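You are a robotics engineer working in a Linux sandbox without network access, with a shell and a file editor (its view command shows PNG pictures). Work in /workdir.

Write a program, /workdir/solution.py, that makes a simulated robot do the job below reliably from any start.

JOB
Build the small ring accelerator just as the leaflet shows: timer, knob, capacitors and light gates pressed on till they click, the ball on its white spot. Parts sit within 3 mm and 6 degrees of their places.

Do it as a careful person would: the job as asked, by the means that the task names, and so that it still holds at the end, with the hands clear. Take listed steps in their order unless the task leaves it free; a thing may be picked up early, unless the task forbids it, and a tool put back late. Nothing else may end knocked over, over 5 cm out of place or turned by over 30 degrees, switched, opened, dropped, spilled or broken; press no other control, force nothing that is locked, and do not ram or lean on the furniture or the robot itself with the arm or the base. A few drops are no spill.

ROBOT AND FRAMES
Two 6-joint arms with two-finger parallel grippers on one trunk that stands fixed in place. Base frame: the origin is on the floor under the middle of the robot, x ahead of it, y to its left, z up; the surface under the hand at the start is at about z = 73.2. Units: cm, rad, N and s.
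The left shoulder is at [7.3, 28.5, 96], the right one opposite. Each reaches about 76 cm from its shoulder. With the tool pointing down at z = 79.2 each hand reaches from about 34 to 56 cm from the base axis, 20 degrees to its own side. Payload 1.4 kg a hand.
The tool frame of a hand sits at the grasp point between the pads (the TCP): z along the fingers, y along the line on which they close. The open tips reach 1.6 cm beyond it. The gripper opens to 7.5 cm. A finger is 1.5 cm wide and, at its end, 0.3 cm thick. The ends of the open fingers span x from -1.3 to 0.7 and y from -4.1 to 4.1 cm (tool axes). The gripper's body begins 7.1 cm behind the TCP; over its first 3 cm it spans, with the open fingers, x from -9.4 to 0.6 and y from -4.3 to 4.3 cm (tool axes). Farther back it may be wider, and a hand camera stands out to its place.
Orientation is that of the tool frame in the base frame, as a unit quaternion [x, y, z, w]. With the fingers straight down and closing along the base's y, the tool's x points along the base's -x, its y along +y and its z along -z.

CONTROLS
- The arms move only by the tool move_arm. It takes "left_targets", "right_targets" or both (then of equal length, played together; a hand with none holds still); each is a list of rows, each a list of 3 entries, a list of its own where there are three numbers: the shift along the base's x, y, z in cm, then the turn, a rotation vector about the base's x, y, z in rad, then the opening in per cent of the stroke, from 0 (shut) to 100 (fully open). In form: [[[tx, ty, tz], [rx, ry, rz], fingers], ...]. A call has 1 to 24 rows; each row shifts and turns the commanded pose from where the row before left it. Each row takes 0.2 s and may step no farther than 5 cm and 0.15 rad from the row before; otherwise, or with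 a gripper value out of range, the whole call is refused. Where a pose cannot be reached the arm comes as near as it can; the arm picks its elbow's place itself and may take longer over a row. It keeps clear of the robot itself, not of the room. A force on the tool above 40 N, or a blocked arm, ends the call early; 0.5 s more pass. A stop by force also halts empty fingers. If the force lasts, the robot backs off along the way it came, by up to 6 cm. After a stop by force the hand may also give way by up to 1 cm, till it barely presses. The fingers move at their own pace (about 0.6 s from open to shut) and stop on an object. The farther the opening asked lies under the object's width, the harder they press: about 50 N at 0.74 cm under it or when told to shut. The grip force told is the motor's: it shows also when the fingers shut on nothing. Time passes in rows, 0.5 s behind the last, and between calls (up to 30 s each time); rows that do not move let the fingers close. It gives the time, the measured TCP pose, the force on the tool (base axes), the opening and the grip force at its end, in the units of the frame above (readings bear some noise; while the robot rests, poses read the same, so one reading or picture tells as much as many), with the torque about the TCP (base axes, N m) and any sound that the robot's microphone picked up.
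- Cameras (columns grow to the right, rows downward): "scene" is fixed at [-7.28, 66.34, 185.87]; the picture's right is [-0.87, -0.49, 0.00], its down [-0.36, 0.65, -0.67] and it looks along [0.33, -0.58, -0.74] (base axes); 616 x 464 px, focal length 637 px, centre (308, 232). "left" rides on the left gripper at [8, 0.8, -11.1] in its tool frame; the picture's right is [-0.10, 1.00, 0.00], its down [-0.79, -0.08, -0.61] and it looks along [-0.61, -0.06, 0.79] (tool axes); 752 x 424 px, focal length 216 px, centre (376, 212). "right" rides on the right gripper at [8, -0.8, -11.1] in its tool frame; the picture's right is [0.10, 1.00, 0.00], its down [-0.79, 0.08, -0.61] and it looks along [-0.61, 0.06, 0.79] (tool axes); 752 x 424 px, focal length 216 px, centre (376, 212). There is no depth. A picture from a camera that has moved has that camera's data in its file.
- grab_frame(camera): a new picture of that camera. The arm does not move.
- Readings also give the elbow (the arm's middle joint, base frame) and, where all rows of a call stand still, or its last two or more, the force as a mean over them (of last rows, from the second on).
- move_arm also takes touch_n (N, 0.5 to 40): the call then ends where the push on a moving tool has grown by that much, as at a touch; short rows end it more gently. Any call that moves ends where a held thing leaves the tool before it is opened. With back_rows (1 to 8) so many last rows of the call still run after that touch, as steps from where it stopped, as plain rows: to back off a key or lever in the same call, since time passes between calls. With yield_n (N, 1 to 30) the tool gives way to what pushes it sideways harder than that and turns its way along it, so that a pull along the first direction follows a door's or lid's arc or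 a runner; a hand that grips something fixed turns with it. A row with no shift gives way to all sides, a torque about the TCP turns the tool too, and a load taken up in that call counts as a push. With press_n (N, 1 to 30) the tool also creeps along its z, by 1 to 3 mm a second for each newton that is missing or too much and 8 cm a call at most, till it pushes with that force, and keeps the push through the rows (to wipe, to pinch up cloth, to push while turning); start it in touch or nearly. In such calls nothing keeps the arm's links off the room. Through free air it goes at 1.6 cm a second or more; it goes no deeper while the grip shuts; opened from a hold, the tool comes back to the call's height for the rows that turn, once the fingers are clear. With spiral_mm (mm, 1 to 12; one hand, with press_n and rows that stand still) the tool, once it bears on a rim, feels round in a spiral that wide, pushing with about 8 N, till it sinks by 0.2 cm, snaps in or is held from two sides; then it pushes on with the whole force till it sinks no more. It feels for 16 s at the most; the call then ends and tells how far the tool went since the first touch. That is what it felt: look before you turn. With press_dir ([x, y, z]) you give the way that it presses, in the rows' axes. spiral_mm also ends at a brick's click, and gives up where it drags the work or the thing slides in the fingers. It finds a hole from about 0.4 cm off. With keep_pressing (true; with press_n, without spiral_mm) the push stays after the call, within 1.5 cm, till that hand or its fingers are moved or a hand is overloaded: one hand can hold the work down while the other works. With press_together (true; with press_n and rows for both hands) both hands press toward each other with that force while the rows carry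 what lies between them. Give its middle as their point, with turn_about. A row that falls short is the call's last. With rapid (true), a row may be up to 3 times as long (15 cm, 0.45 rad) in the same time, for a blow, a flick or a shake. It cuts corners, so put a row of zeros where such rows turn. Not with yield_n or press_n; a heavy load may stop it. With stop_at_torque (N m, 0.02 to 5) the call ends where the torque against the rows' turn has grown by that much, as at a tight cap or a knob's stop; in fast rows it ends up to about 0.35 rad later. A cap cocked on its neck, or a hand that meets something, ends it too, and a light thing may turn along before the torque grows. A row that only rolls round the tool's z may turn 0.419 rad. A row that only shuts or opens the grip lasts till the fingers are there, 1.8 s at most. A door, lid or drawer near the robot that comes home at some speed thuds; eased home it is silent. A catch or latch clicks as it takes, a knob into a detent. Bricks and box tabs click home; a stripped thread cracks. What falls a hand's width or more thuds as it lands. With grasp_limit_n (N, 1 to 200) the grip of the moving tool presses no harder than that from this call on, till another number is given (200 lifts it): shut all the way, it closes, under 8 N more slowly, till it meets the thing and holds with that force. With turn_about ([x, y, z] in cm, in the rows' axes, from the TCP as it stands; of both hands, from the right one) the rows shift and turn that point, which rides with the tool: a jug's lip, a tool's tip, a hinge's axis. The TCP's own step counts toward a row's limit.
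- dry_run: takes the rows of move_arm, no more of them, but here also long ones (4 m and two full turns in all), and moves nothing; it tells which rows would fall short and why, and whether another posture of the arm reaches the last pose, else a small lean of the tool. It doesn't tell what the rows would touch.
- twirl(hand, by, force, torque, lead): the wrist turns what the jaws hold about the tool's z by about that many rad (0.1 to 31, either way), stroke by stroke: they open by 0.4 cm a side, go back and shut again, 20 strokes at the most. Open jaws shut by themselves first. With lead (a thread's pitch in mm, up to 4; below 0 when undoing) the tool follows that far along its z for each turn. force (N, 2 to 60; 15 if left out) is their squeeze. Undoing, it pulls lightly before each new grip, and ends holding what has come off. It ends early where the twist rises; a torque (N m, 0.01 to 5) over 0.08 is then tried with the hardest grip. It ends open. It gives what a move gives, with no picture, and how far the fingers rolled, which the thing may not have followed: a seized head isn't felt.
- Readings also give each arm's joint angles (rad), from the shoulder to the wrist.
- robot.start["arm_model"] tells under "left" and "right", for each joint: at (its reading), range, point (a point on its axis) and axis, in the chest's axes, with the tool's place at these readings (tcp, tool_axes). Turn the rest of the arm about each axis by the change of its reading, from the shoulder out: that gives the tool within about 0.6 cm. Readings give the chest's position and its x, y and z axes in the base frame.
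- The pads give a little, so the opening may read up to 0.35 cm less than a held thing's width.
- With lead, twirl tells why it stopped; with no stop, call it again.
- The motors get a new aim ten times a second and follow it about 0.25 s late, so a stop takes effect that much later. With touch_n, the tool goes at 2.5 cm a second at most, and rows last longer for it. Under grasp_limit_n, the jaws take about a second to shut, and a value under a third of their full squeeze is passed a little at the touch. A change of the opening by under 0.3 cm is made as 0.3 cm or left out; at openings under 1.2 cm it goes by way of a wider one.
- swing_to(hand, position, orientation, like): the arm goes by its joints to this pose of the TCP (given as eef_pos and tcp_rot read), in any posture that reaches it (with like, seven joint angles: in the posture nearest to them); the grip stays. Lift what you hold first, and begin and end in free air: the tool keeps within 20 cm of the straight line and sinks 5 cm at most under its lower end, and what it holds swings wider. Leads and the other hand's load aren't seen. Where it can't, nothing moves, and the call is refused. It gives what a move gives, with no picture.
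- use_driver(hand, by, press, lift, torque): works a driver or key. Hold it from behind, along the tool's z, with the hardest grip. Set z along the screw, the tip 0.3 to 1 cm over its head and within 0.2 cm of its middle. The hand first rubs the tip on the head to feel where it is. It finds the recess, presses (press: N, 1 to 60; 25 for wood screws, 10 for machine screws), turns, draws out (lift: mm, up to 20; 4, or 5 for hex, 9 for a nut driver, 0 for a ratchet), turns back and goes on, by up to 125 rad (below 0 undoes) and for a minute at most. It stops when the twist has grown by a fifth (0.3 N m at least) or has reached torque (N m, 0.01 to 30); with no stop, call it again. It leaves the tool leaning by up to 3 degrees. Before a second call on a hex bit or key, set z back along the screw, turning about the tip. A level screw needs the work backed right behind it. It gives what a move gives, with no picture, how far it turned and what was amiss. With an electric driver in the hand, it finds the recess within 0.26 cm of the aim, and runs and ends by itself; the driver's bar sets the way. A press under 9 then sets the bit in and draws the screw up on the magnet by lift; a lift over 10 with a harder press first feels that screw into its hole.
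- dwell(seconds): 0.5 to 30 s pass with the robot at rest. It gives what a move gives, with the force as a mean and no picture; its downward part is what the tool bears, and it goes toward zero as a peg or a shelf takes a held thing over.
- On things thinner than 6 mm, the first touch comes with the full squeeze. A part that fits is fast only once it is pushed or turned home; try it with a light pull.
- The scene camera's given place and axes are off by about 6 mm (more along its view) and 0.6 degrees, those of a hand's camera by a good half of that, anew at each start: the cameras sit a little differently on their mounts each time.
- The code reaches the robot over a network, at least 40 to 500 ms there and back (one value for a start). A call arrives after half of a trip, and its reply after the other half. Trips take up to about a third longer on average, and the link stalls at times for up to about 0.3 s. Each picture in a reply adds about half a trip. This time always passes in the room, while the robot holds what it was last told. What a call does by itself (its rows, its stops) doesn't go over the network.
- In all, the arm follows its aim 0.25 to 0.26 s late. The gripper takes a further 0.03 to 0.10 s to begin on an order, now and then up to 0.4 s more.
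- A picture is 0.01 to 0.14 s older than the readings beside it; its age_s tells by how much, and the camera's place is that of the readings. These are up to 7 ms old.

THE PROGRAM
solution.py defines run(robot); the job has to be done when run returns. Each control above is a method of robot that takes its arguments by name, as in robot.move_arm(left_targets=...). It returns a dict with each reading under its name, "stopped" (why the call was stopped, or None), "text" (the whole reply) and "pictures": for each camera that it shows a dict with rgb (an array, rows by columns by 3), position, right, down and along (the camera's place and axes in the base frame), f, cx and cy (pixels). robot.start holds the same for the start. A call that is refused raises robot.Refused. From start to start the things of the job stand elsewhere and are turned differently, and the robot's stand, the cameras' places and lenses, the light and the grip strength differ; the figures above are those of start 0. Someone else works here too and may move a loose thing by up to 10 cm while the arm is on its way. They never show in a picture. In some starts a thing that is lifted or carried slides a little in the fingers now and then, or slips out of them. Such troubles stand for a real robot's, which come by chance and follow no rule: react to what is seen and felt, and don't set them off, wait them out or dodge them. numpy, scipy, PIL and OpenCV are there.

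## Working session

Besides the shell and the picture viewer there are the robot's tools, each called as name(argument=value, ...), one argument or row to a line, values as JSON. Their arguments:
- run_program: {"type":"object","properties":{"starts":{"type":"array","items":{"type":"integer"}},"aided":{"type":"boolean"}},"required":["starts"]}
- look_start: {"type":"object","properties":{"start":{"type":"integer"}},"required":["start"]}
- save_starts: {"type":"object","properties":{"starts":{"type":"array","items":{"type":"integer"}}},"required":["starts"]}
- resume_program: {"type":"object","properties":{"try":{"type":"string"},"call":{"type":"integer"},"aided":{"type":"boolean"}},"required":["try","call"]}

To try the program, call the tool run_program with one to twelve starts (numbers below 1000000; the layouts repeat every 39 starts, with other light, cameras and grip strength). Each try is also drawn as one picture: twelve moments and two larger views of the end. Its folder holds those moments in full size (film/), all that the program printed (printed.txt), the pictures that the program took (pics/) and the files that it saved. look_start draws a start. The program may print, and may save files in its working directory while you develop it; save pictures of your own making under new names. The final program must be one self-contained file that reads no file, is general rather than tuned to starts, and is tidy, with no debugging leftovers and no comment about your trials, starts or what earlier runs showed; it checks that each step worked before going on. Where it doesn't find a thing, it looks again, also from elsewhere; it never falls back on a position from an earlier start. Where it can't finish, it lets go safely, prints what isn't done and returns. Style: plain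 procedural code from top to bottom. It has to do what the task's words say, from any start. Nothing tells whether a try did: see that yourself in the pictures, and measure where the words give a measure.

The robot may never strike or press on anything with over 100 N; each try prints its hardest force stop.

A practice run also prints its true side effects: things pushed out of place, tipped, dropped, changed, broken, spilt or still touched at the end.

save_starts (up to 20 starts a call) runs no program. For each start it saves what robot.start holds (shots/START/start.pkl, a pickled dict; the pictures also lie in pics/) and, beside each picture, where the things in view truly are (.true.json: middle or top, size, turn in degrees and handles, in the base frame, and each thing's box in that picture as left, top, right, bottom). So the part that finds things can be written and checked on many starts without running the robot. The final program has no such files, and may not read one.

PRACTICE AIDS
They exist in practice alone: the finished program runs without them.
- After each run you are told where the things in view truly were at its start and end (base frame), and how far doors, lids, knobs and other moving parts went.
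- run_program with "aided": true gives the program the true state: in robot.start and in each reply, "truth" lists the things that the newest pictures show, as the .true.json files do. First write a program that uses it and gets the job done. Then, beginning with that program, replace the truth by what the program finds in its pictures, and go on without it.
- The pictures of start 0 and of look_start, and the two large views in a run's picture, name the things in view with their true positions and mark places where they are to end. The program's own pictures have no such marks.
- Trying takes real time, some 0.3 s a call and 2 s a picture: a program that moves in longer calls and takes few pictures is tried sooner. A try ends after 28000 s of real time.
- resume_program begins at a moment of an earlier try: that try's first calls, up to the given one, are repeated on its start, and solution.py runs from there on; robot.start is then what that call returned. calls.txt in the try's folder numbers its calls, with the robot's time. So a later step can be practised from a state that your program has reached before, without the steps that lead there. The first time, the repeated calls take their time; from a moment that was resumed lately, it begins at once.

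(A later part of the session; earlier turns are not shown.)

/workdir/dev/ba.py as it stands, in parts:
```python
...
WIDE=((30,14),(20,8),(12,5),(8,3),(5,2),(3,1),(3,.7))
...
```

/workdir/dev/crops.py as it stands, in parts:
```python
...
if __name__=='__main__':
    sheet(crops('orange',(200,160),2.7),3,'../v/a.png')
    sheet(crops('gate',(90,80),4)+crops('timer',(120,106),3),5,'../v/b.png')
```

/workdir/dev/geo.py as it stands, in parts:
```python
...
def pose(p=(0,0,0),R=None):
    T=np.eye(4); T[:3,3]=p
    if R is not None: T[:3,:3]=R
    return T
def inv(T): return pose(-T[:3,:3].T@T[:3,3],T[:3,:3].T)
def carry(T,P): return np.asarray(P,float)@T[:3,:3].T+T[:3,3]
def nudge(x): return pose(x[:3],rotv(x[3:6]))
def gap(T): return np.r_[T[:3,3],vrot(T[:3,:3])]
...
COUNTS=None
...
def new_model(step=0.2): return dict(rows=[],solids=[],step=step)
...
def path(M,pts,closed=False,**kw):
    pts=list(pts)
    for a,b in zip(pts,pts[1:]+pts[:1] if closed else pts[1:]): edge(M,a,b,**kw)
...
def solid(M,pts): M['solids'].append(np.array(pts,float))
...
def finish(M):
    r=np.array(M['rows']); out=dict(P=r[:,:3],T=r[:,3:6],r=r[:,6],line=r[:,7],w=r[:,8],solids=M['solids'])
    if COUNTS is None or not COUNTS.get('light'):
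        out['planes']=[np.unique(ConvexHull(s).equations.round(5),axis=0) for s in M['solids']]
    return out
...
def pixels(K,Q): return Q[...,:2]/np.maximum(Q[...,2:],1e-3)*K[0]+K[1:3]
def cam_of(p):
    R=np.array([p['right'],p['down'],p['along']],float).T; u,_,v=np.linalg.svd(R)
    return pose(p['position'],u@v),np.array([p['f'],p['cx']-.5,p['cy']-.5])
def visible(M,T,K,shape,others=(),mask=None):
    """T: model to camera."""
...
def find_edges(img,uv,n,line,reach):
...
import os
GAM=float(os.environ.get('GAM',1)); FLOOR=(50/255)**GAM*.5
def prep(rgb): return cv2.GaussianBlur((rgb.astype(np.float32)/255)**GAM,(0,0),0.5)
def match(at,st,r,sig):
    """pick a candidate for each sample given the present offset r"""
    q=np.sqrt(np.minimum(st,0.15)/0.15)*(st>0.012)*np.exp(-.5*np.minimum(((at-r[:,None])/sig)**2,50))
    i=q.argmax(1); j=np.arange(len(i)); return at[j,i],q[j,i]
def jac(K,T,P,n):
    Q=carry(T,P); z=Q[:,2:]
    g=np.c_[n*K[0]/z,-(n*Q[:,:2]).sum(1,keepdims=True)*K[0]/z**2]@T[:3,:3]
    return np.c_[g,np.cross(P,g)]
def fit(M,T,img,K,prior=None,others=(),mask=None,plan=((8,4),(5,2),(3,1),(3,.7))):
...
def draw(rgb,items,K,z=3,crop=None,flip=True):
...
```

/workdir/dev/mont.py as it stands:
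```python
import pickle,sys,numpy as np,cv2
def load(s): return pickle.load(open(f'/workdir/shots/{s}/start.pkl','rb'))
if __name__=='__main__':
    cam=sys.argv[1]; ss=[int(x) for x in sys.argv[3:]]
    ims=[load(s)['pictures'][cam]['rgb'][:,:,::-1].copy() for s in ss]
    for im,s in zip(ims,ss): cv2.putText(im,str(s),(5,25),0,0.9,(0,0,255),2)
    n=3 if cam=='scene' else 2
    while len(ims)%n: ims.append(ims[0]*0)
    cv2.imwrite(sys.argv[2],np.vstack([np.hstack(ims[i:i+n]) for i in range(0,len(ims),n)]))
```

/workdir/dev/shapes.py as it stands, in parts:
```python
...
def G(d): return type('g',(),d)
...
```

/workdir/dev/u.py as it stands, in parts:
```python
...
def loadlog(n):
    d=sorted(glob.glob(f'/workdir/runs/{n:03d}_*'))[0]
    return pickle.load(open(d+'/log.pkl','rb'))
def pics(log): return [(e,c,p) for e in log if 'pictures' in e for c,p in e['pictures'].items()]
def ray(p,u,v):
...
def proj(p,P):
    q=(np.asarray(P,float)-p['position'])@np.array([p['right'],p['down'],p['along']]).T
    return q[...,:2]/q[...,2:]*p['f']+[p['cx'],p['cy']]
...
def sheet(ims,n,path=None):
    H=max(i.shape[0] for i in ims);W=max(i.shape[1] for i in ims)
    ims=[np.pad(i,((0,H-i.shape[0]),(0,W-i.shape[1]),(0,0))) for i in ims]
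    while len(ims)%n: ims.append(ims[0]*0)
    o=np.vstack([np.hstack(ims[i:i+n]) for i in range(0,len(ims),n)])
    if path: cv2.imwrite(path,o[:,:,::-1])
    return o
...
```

```bash
cd /workdir
cd dev; sed -i "s/os.environ.get('GAM',1)/os.environ.get('GAM',2.2)/" geo.py; cat > t.py <<'E'
from u import *
from mont import load
ims=[]
for s in (0,2,3,4,5,8,9,13,15,16,18,19):
    p=load(s)['pictures']['scene']
    X,Y=np.meshgrid(np.arange(100,0,-.25),np.arange(72,-92,-.25),indexing='ij')
    q=proj(p,np.stack([X,Y,X*0+73.4],-1)).astype(np.float32)
    a=cv2.remap(p['rgb'],q[...,0],q[...,1],cv2.INTER_LINEAR)
    for y in (30,-30):
        for r in (49,70): cv2.circle(a,(int((72-y)*4),94*4),r*4,(255,0,0) if y<0 else (0,0,255),1)
    cv2.putText(a,str(s),(5,25),0,.9,(255,255,0),2); ims.append(a)
sheet(ims,3,'../v/a.png')
E
python3 t.py
```

```text
(no output)
```

View /workdir/v/a.png

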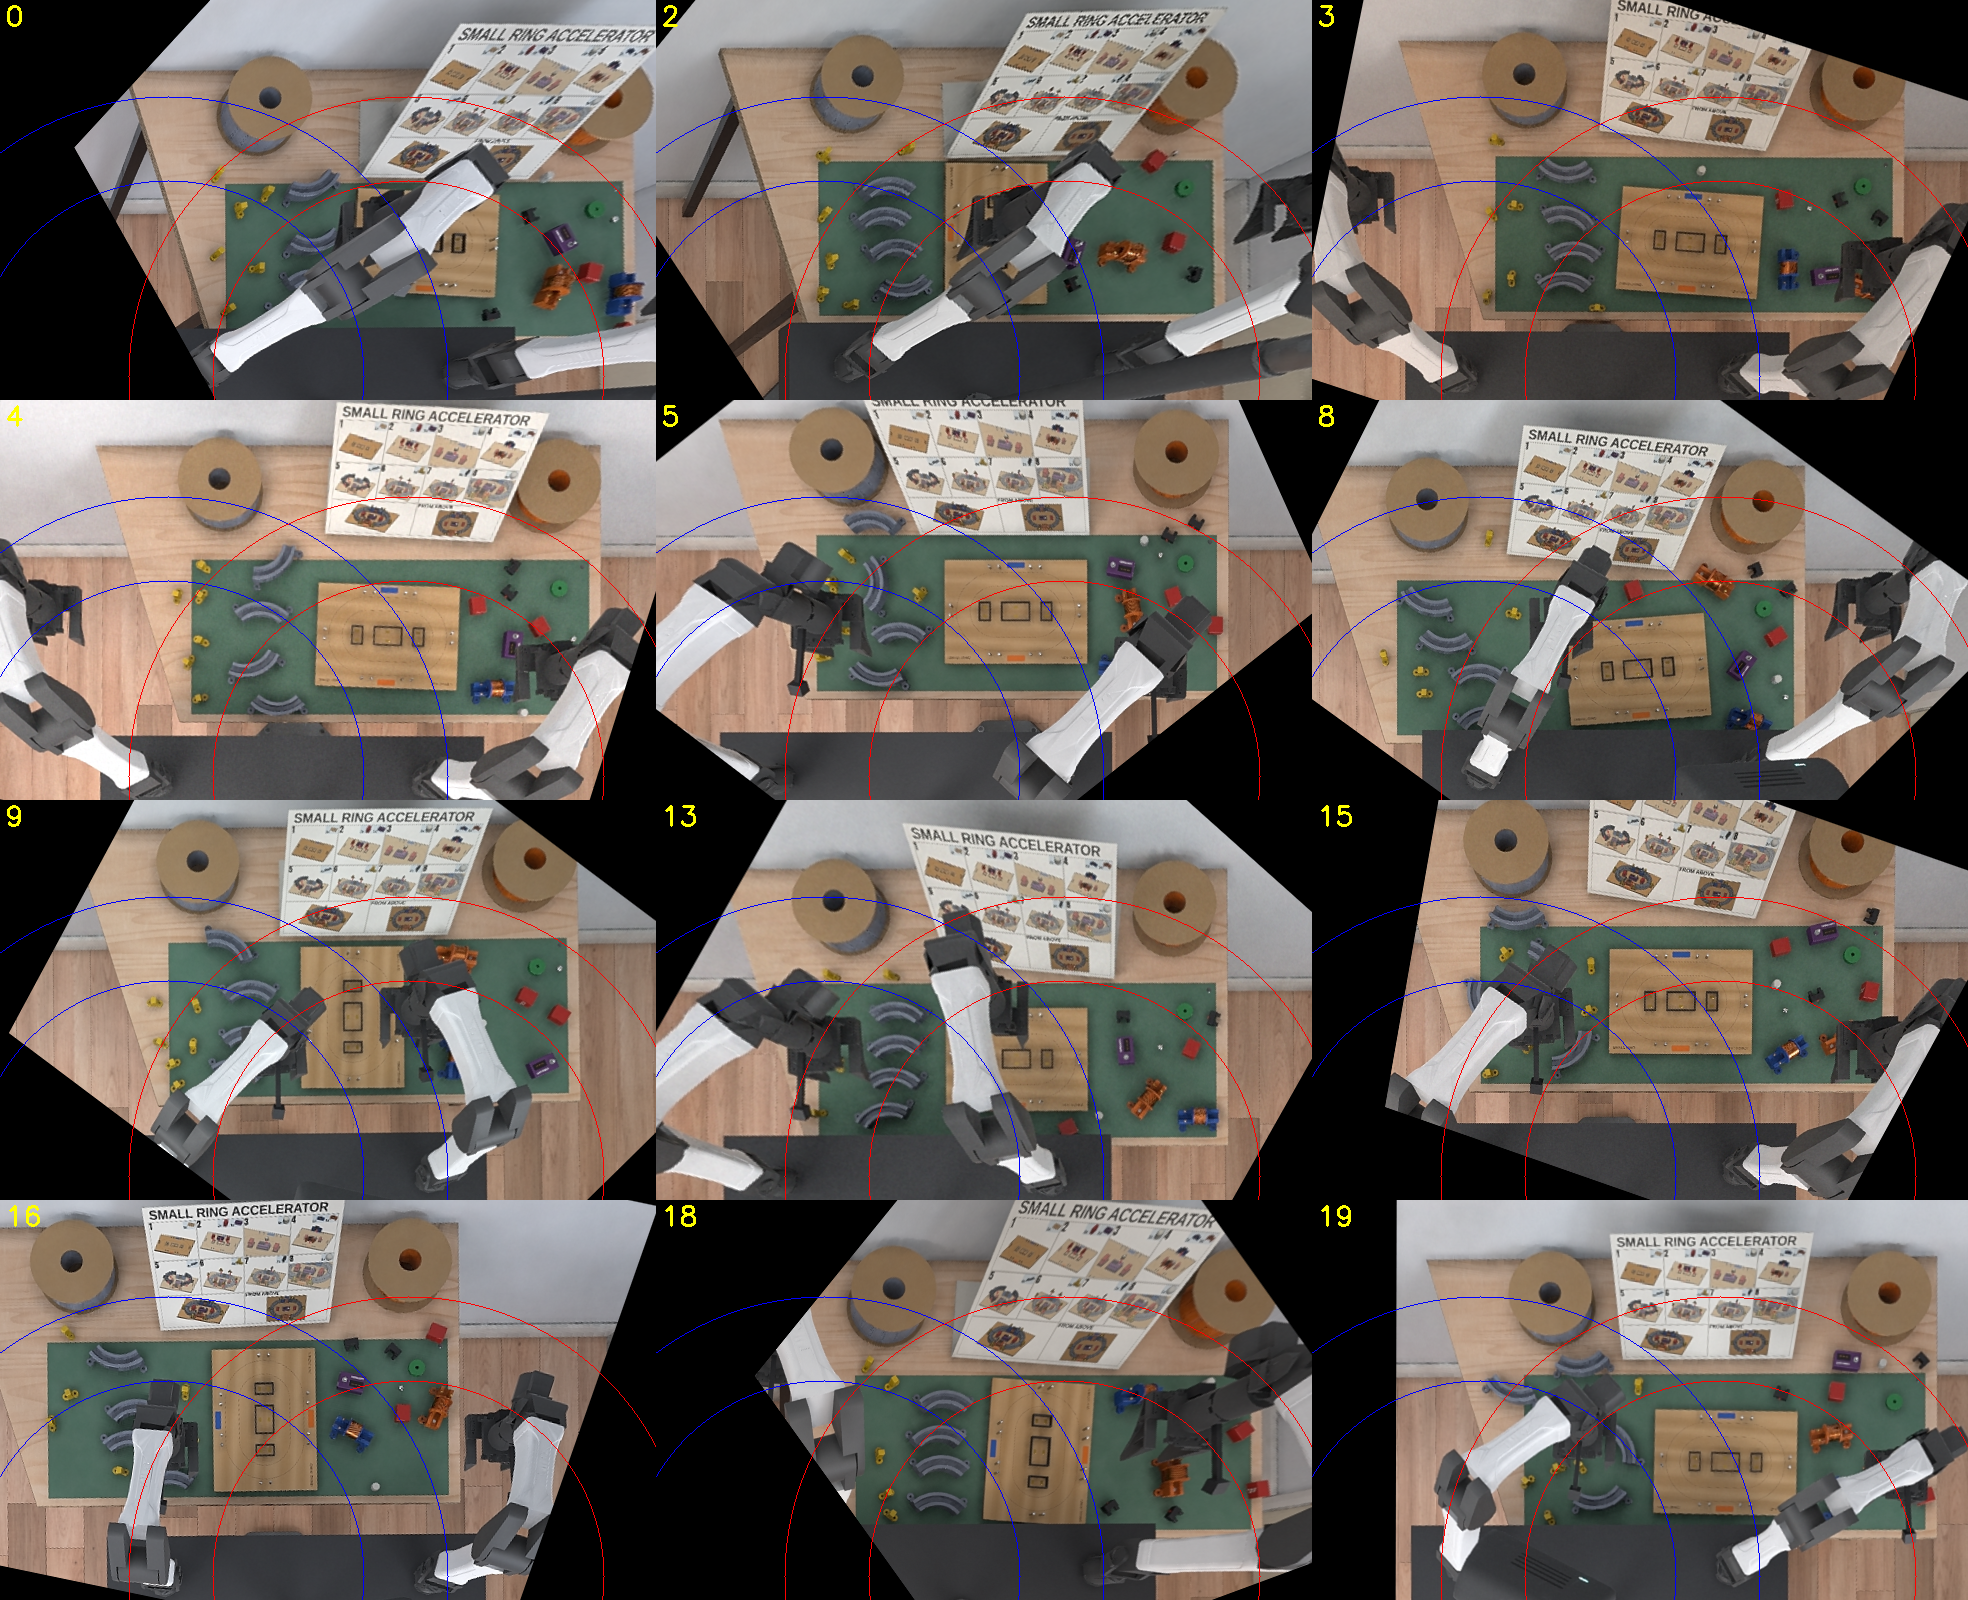

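```bash
cd /workdir/dev; cat > fing.py <<'E'
from ba import *
FING=dict(xf=.6,zt=1.5,y0=.25,y1=.85,z1=-1.2,y2=2.5,z2=-5.0,y3=2.4,z3=-6.25,yi0=.03,yi1=.4,zi1=-5.35,xt=-.45,xb=-4.3,zb=-4.3,yi3=.45,yf=0.)
def finger(d,opening):
    M=new_model(.15); g=G(d)
    for s in (-1,1):
        P=lambda x,y,z:(x,s*(y+opening/2),z)
        path(M,[P(g.xf,g.yi0,g.zt),P(g.xf,g.y0,g.zt),P(g.xf,g.y1,g.z1),P(g.xf,g.y2,g.z2),P(g.xf,g.y3,g.z3),P(g.xf,g.yi3,g.z3)])
        path(M,[P(g.xf,g.yi1,g.zi1),P(g.xf,g.yi0,g.zt),P(g.xt,g.yf,g.zt),P(g.xb,g.yf,g.zb)])
        solid(M,[P(g.xf,g.yi0,g.zt),P(g.xf,g.y0,g.zt),P(g.xt,0,g.zt),P(g.xt,g.y0,g.zt),P(g.xf,g.y1,g.z1),P(g.xf,g.yi1,g.zi1),P(g.xb,0,g.zb),P(g.xb,.3,g.zb)])
        solid(M,[P(g.xf,g.y1,g.z1),P(g.xf,g.y2,g.z2),P(g.xf,g.y3,g.z3),P(g.xf,g.yi3,g.z3),P(g.xf,.3,g.z1),P(g.xb,.3,g.zb)])
    return finish(M)
NOMR=Rot.from_matrix(np.array([[0.0975,-0.7873,-0.609],[0.9952,0.0771,0.0597],[0,-0.6119,0.791]])).as_matrix()
if __name__=='__main__':
    A=[(e,p) for e,c,p in pics(loadlog(6)) if e['tag']=='picopen'][:4]
    MT=pose([7.99,-.756,-11.18],NOMR)@nudge(np.r_[-.2,.23,-.68,np.radians([.33,.2,.1])])
    d=dict(FING); free=[k for k in d if k not in ('xf','zt','yf','zb','zi1','yi3')]; T=inv(MT); K=cam_of(A[0][1])[1]; imgs=[prep(p['rgb']) for e,p in A]
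    for s in (2,2,1.5,1,1,.7,.7):
        obs=[]
        for (e,p),img in zip(A,imgs):
            o=e['right_opening']; geo.COUNTS=dict(i=0,n=[]); M=finger(d,o); geo.COUNTS['light']=True; Ms=[]
            for f in free: geo.COUNTS['i']=0; Ms.append(finger({**d,f:d[f]+.01},o))
            geo.COUNTS=None
            k,P,uv,n,ln=visible(M,T,K,img.shape); ok=uv[:,1]<265+(uv[:,0]>400)*25; k,P,uv,n,ln=k[ok],P[ok],uv[ok],n[ok],ln[ok]
            at,st=find_edges(img,uv,n,M['line'][k],5)
            Js=np.stack([((pixels(K,carry(T,m['P'][k]))-uv)*n).sum(1)/.01 for m in Ms],1); obs.append((at,st,np.c_[Js,jac(K,T,P,n)]))
        at,st,J=[np.concatenate(o) for o in zip(*obs)]; x=np.zeros(J.shape[1]); L=np.diag([20]*len(free)+[5,5,5,3e4,1e7,3e4])
        for it in range(6):
            r=J@x; a,q=match(at,st,r,s); x+=np.linalg.solve(J.T@(J*q[:,None])+L,J.T@(q*(a-r))-L@x)
        for f,dx in zip(free,x): d[f]+=dx
        T=T@nudge(x[len(free):])
    print({k:round(float(v),3) for k,v in d.items()},q.mean(),np.sqrt((q*(a-r)**2).sum()/q.sum())); print(gap(inv(MT)@inv(T)),inv(T)[:3,3])
    from mont import load
    ims=[draw(p['rgb'],[(finger(d,e['right_opening']),T)],K,2.5) for e,p in A[:4:3]]
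    for h in ('right','left'):
        for s in range(20):
            e=load(s); p=e['pictures'][h]; C,K=cam_of(p); N=inv(pose(e[h+'_eef_pos'],Rot.from_quat(e[h+'_tcp_rot']).as_matrix()))@C
            M=finger(d,7.49); I=nudge(np.r_[0,0,0,0,0,0.]); 
            # prior about the camera centre
            Ad=np.eye(6); c=N[:3,3]; Ad[:3,3:]=-np.array([[0,-c[2],c[1]],[c[2],0,-c[0]],[-c[1],c[0],0]]); L=Ad.T@np.diag([1/.4**2]*3+[1/.006**2]*3)@Ad*.5
            T,sc,H=fit(M,inv(N),prep(p['rgb']),K,L,plan=WIDE[1:]); x=gap(inv(N)@inv(T))
            if s<9: print(h,s,x[:3].round(2),np.degrees(x[3:]).round(2),round(sc,2))
            if s==7: ims.append(draw(p['rgb'],[(M,T)],K,2.5))
    sheet(ims,2,'../v/a.png')
E
python3 fing.py
```

```text
{'xf': 0.6, 'zt': 1.5, 'y0': 0.292, 'y1': 0.754, 'z1': -1.09, 'y2': 2.333, 'z2': -4.901, 'y3': 2.554, 'z3': -6.147, 'yi0': -0.074, 'yi1': 0.328, 'zi1': -5.35, 'xt': -0.728, 'xb': -4.714, 'zb': -4.3, 'yi3': 0.45, 'yf': 0.0} 0.7769656811183778 0.3000217851696478
[-0.087 -0.057  0.11  -0.     0.003 -0.001] [  8.174  -1.061 -11.736]
right 0 [0.35 0.03 0.05] [ 0.22 -0.14  0.15] 0.77
right 1 [ 0.23 -0.34 -0.24] [0.14 0.09 0.14] 0.83
right 2 [0.32 0.05 1.07] [ 0.2  -0.1  -0.11] 0.85
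right 3 [ 0.03 -0.31 -0.07] [0.01 0.27 0.39] 0.77
right 4 [-0.38  0.16 -0.56] [0.27 0.61 0.01] 0.77
right 5 [0.01 0.01 0.1 ] [-0.1  -0.12 -0.08] 0.83
right 6 [-0.07 -0.05  0.3 ] [0.27 0.39 0.2 ] 0.83
right 7 [-0.22 -0.17  0.01] [0.27 0.33 0.07] 0.75
right 8 [-0.47 -0.62  0.19] [ 0.03 -0.04  0.01] 0.83
left 0 [-0.06  0.   -0.2 ] [ 0.18 -0.32  0.24] 0.76
left 1 [ 0.14 -0.07  0.44] [-0.07 -0.   -0.31] 0.81
left 2 [-0.22  0.14 -0.53] [ 0.43 -0.53 -0.31] 0.74
left 3 [ 0.1  -0.28 -0.53] [ 0.03 -0.28  0.47] 0.78
left 4 [0.04 0.19 0.44] [ 0.39  0.12 -0.2 ] 0.79
left 5 [-0.18 -0.16  0.37] [-0.04 -0.18 -0.2 ] 0.81
left 6 [ 0.01 -0.18  0.51] [-0.09 -0.24 -0.19] 0.77
left 7 [ 0.19 -0.21  0.55] [ 0.13 -0.09  0.43] 0.77
left 8 [-0.22 -0.18  0.61] [-0.15  0.18  0.22] 0.83
```

View /workdir/v/a.png

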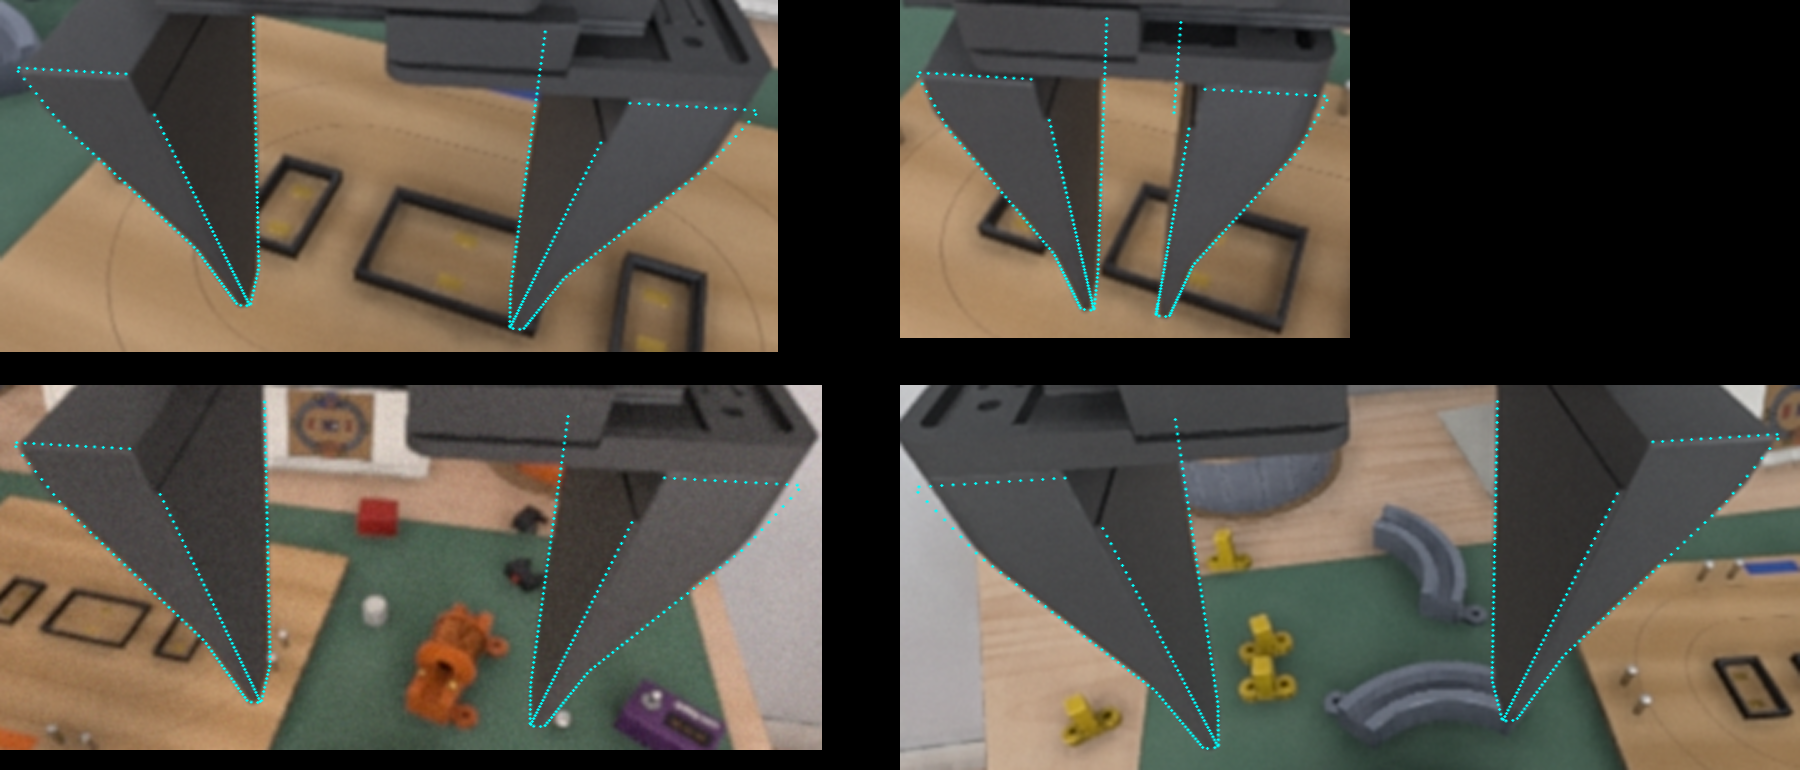

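```bash
cd /workdir; ls -la . dev runs; wc -l dev/*.py
```

```text
.:
total 44
drwxr-xr-x  8 agent agent 4096 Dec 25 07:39 .
drwxr-xr-x 22 root  root  4096 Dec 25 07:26 ..
drwxr-xr-x  2 agent agent 4096 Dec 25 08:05 dev
drwxr-xr-x  2 agent agent 4096 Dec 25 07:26 pics
drwxr-xr-x  7 agent agent 4096 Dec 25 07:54 runs
drwxr-xr-x 22 agent agent 4096 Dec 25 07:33 shots
-rw-r--r--  1 agent agent 5931 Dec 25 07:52 solution.py
drwxr-xr-x  3 agent agent 4096 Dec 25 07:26 start0
drwxr-xr-x  2 agent agent 4096 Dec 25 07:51 v

dev:
total 72
drwxr-xr-x 2 agent agent 4096 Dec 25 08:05 .
drwxr-xr-x 8 agent agent 4096 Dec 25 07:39 ..
-rw-r--r-- 1 agent agent 2602 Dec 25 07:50 ba.py
-rw-r--r-- 1 agent agent 2101 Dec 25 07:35 base.py
-rw-r--r-- 1 agent agent  623 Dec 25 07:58 cal4.py
-rw-r--r-- 1 agent agent  823 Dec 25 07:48 crops.py
-rw-r--r-- 1 agent agent 1716 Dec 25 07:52 e1.py
-rw-r--r-- 1 agent agent 3164 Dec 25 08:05 fing.py
-rw-r--r-- 1 agent agent 7189 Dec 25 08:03 geo.py
-rw-r--r-- 1 agent agent 2114 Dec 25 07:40 kin.py
-rw-r--r-- 1 agent agent  505 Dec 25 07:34 mont.py
-rw-r--r-- 1 agent agent  758 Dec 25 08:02 reach.py
-rw-r--r-- 1 agent agent 4625 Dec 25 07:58 shapes.py
-rw-r--r-- 1 agent agent  538 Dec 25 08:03 t.py
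-rw-r--r-- 1 agent agent  934 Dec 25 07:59 t2.py
-rw-r--r-- 1 agent agent 1837 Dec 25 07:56 u.py

runs:
total 28
drwxr-xr-x 7 agent agent 4096 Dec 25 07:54 .
drwxr-xr-x 8 agent agent 4096 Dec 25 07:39 ..
drwxr-xr-x 3 agent agent 4096 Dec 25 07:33 002_start1
drwxr-xr-x 4 agent agent 4096 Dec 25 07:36 003_start4
drwxr-xr-x 4 agent agent 4096 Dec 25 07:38 004_start4
drwxr-xr-x 4 agent agent 4096 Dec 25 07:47 005_start4
drwxr-xr-x 4 agent agent 4096 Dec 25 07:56 006_start4
   45 dev/ba.py
   44 dev/base.py
    8 dev/cal4.py
   15 dev/crops.py
   32 dev/e1.py
   43 dev/fing.py
  132 dev/geo.py
   40 dev/kin.py
    9 dev/mont.py
    8 dev/reach.py
   79 dev/shapes.py
   12 dev/t.py
   15 dev/t2.py
   35 dev/u.py
  517 total
```

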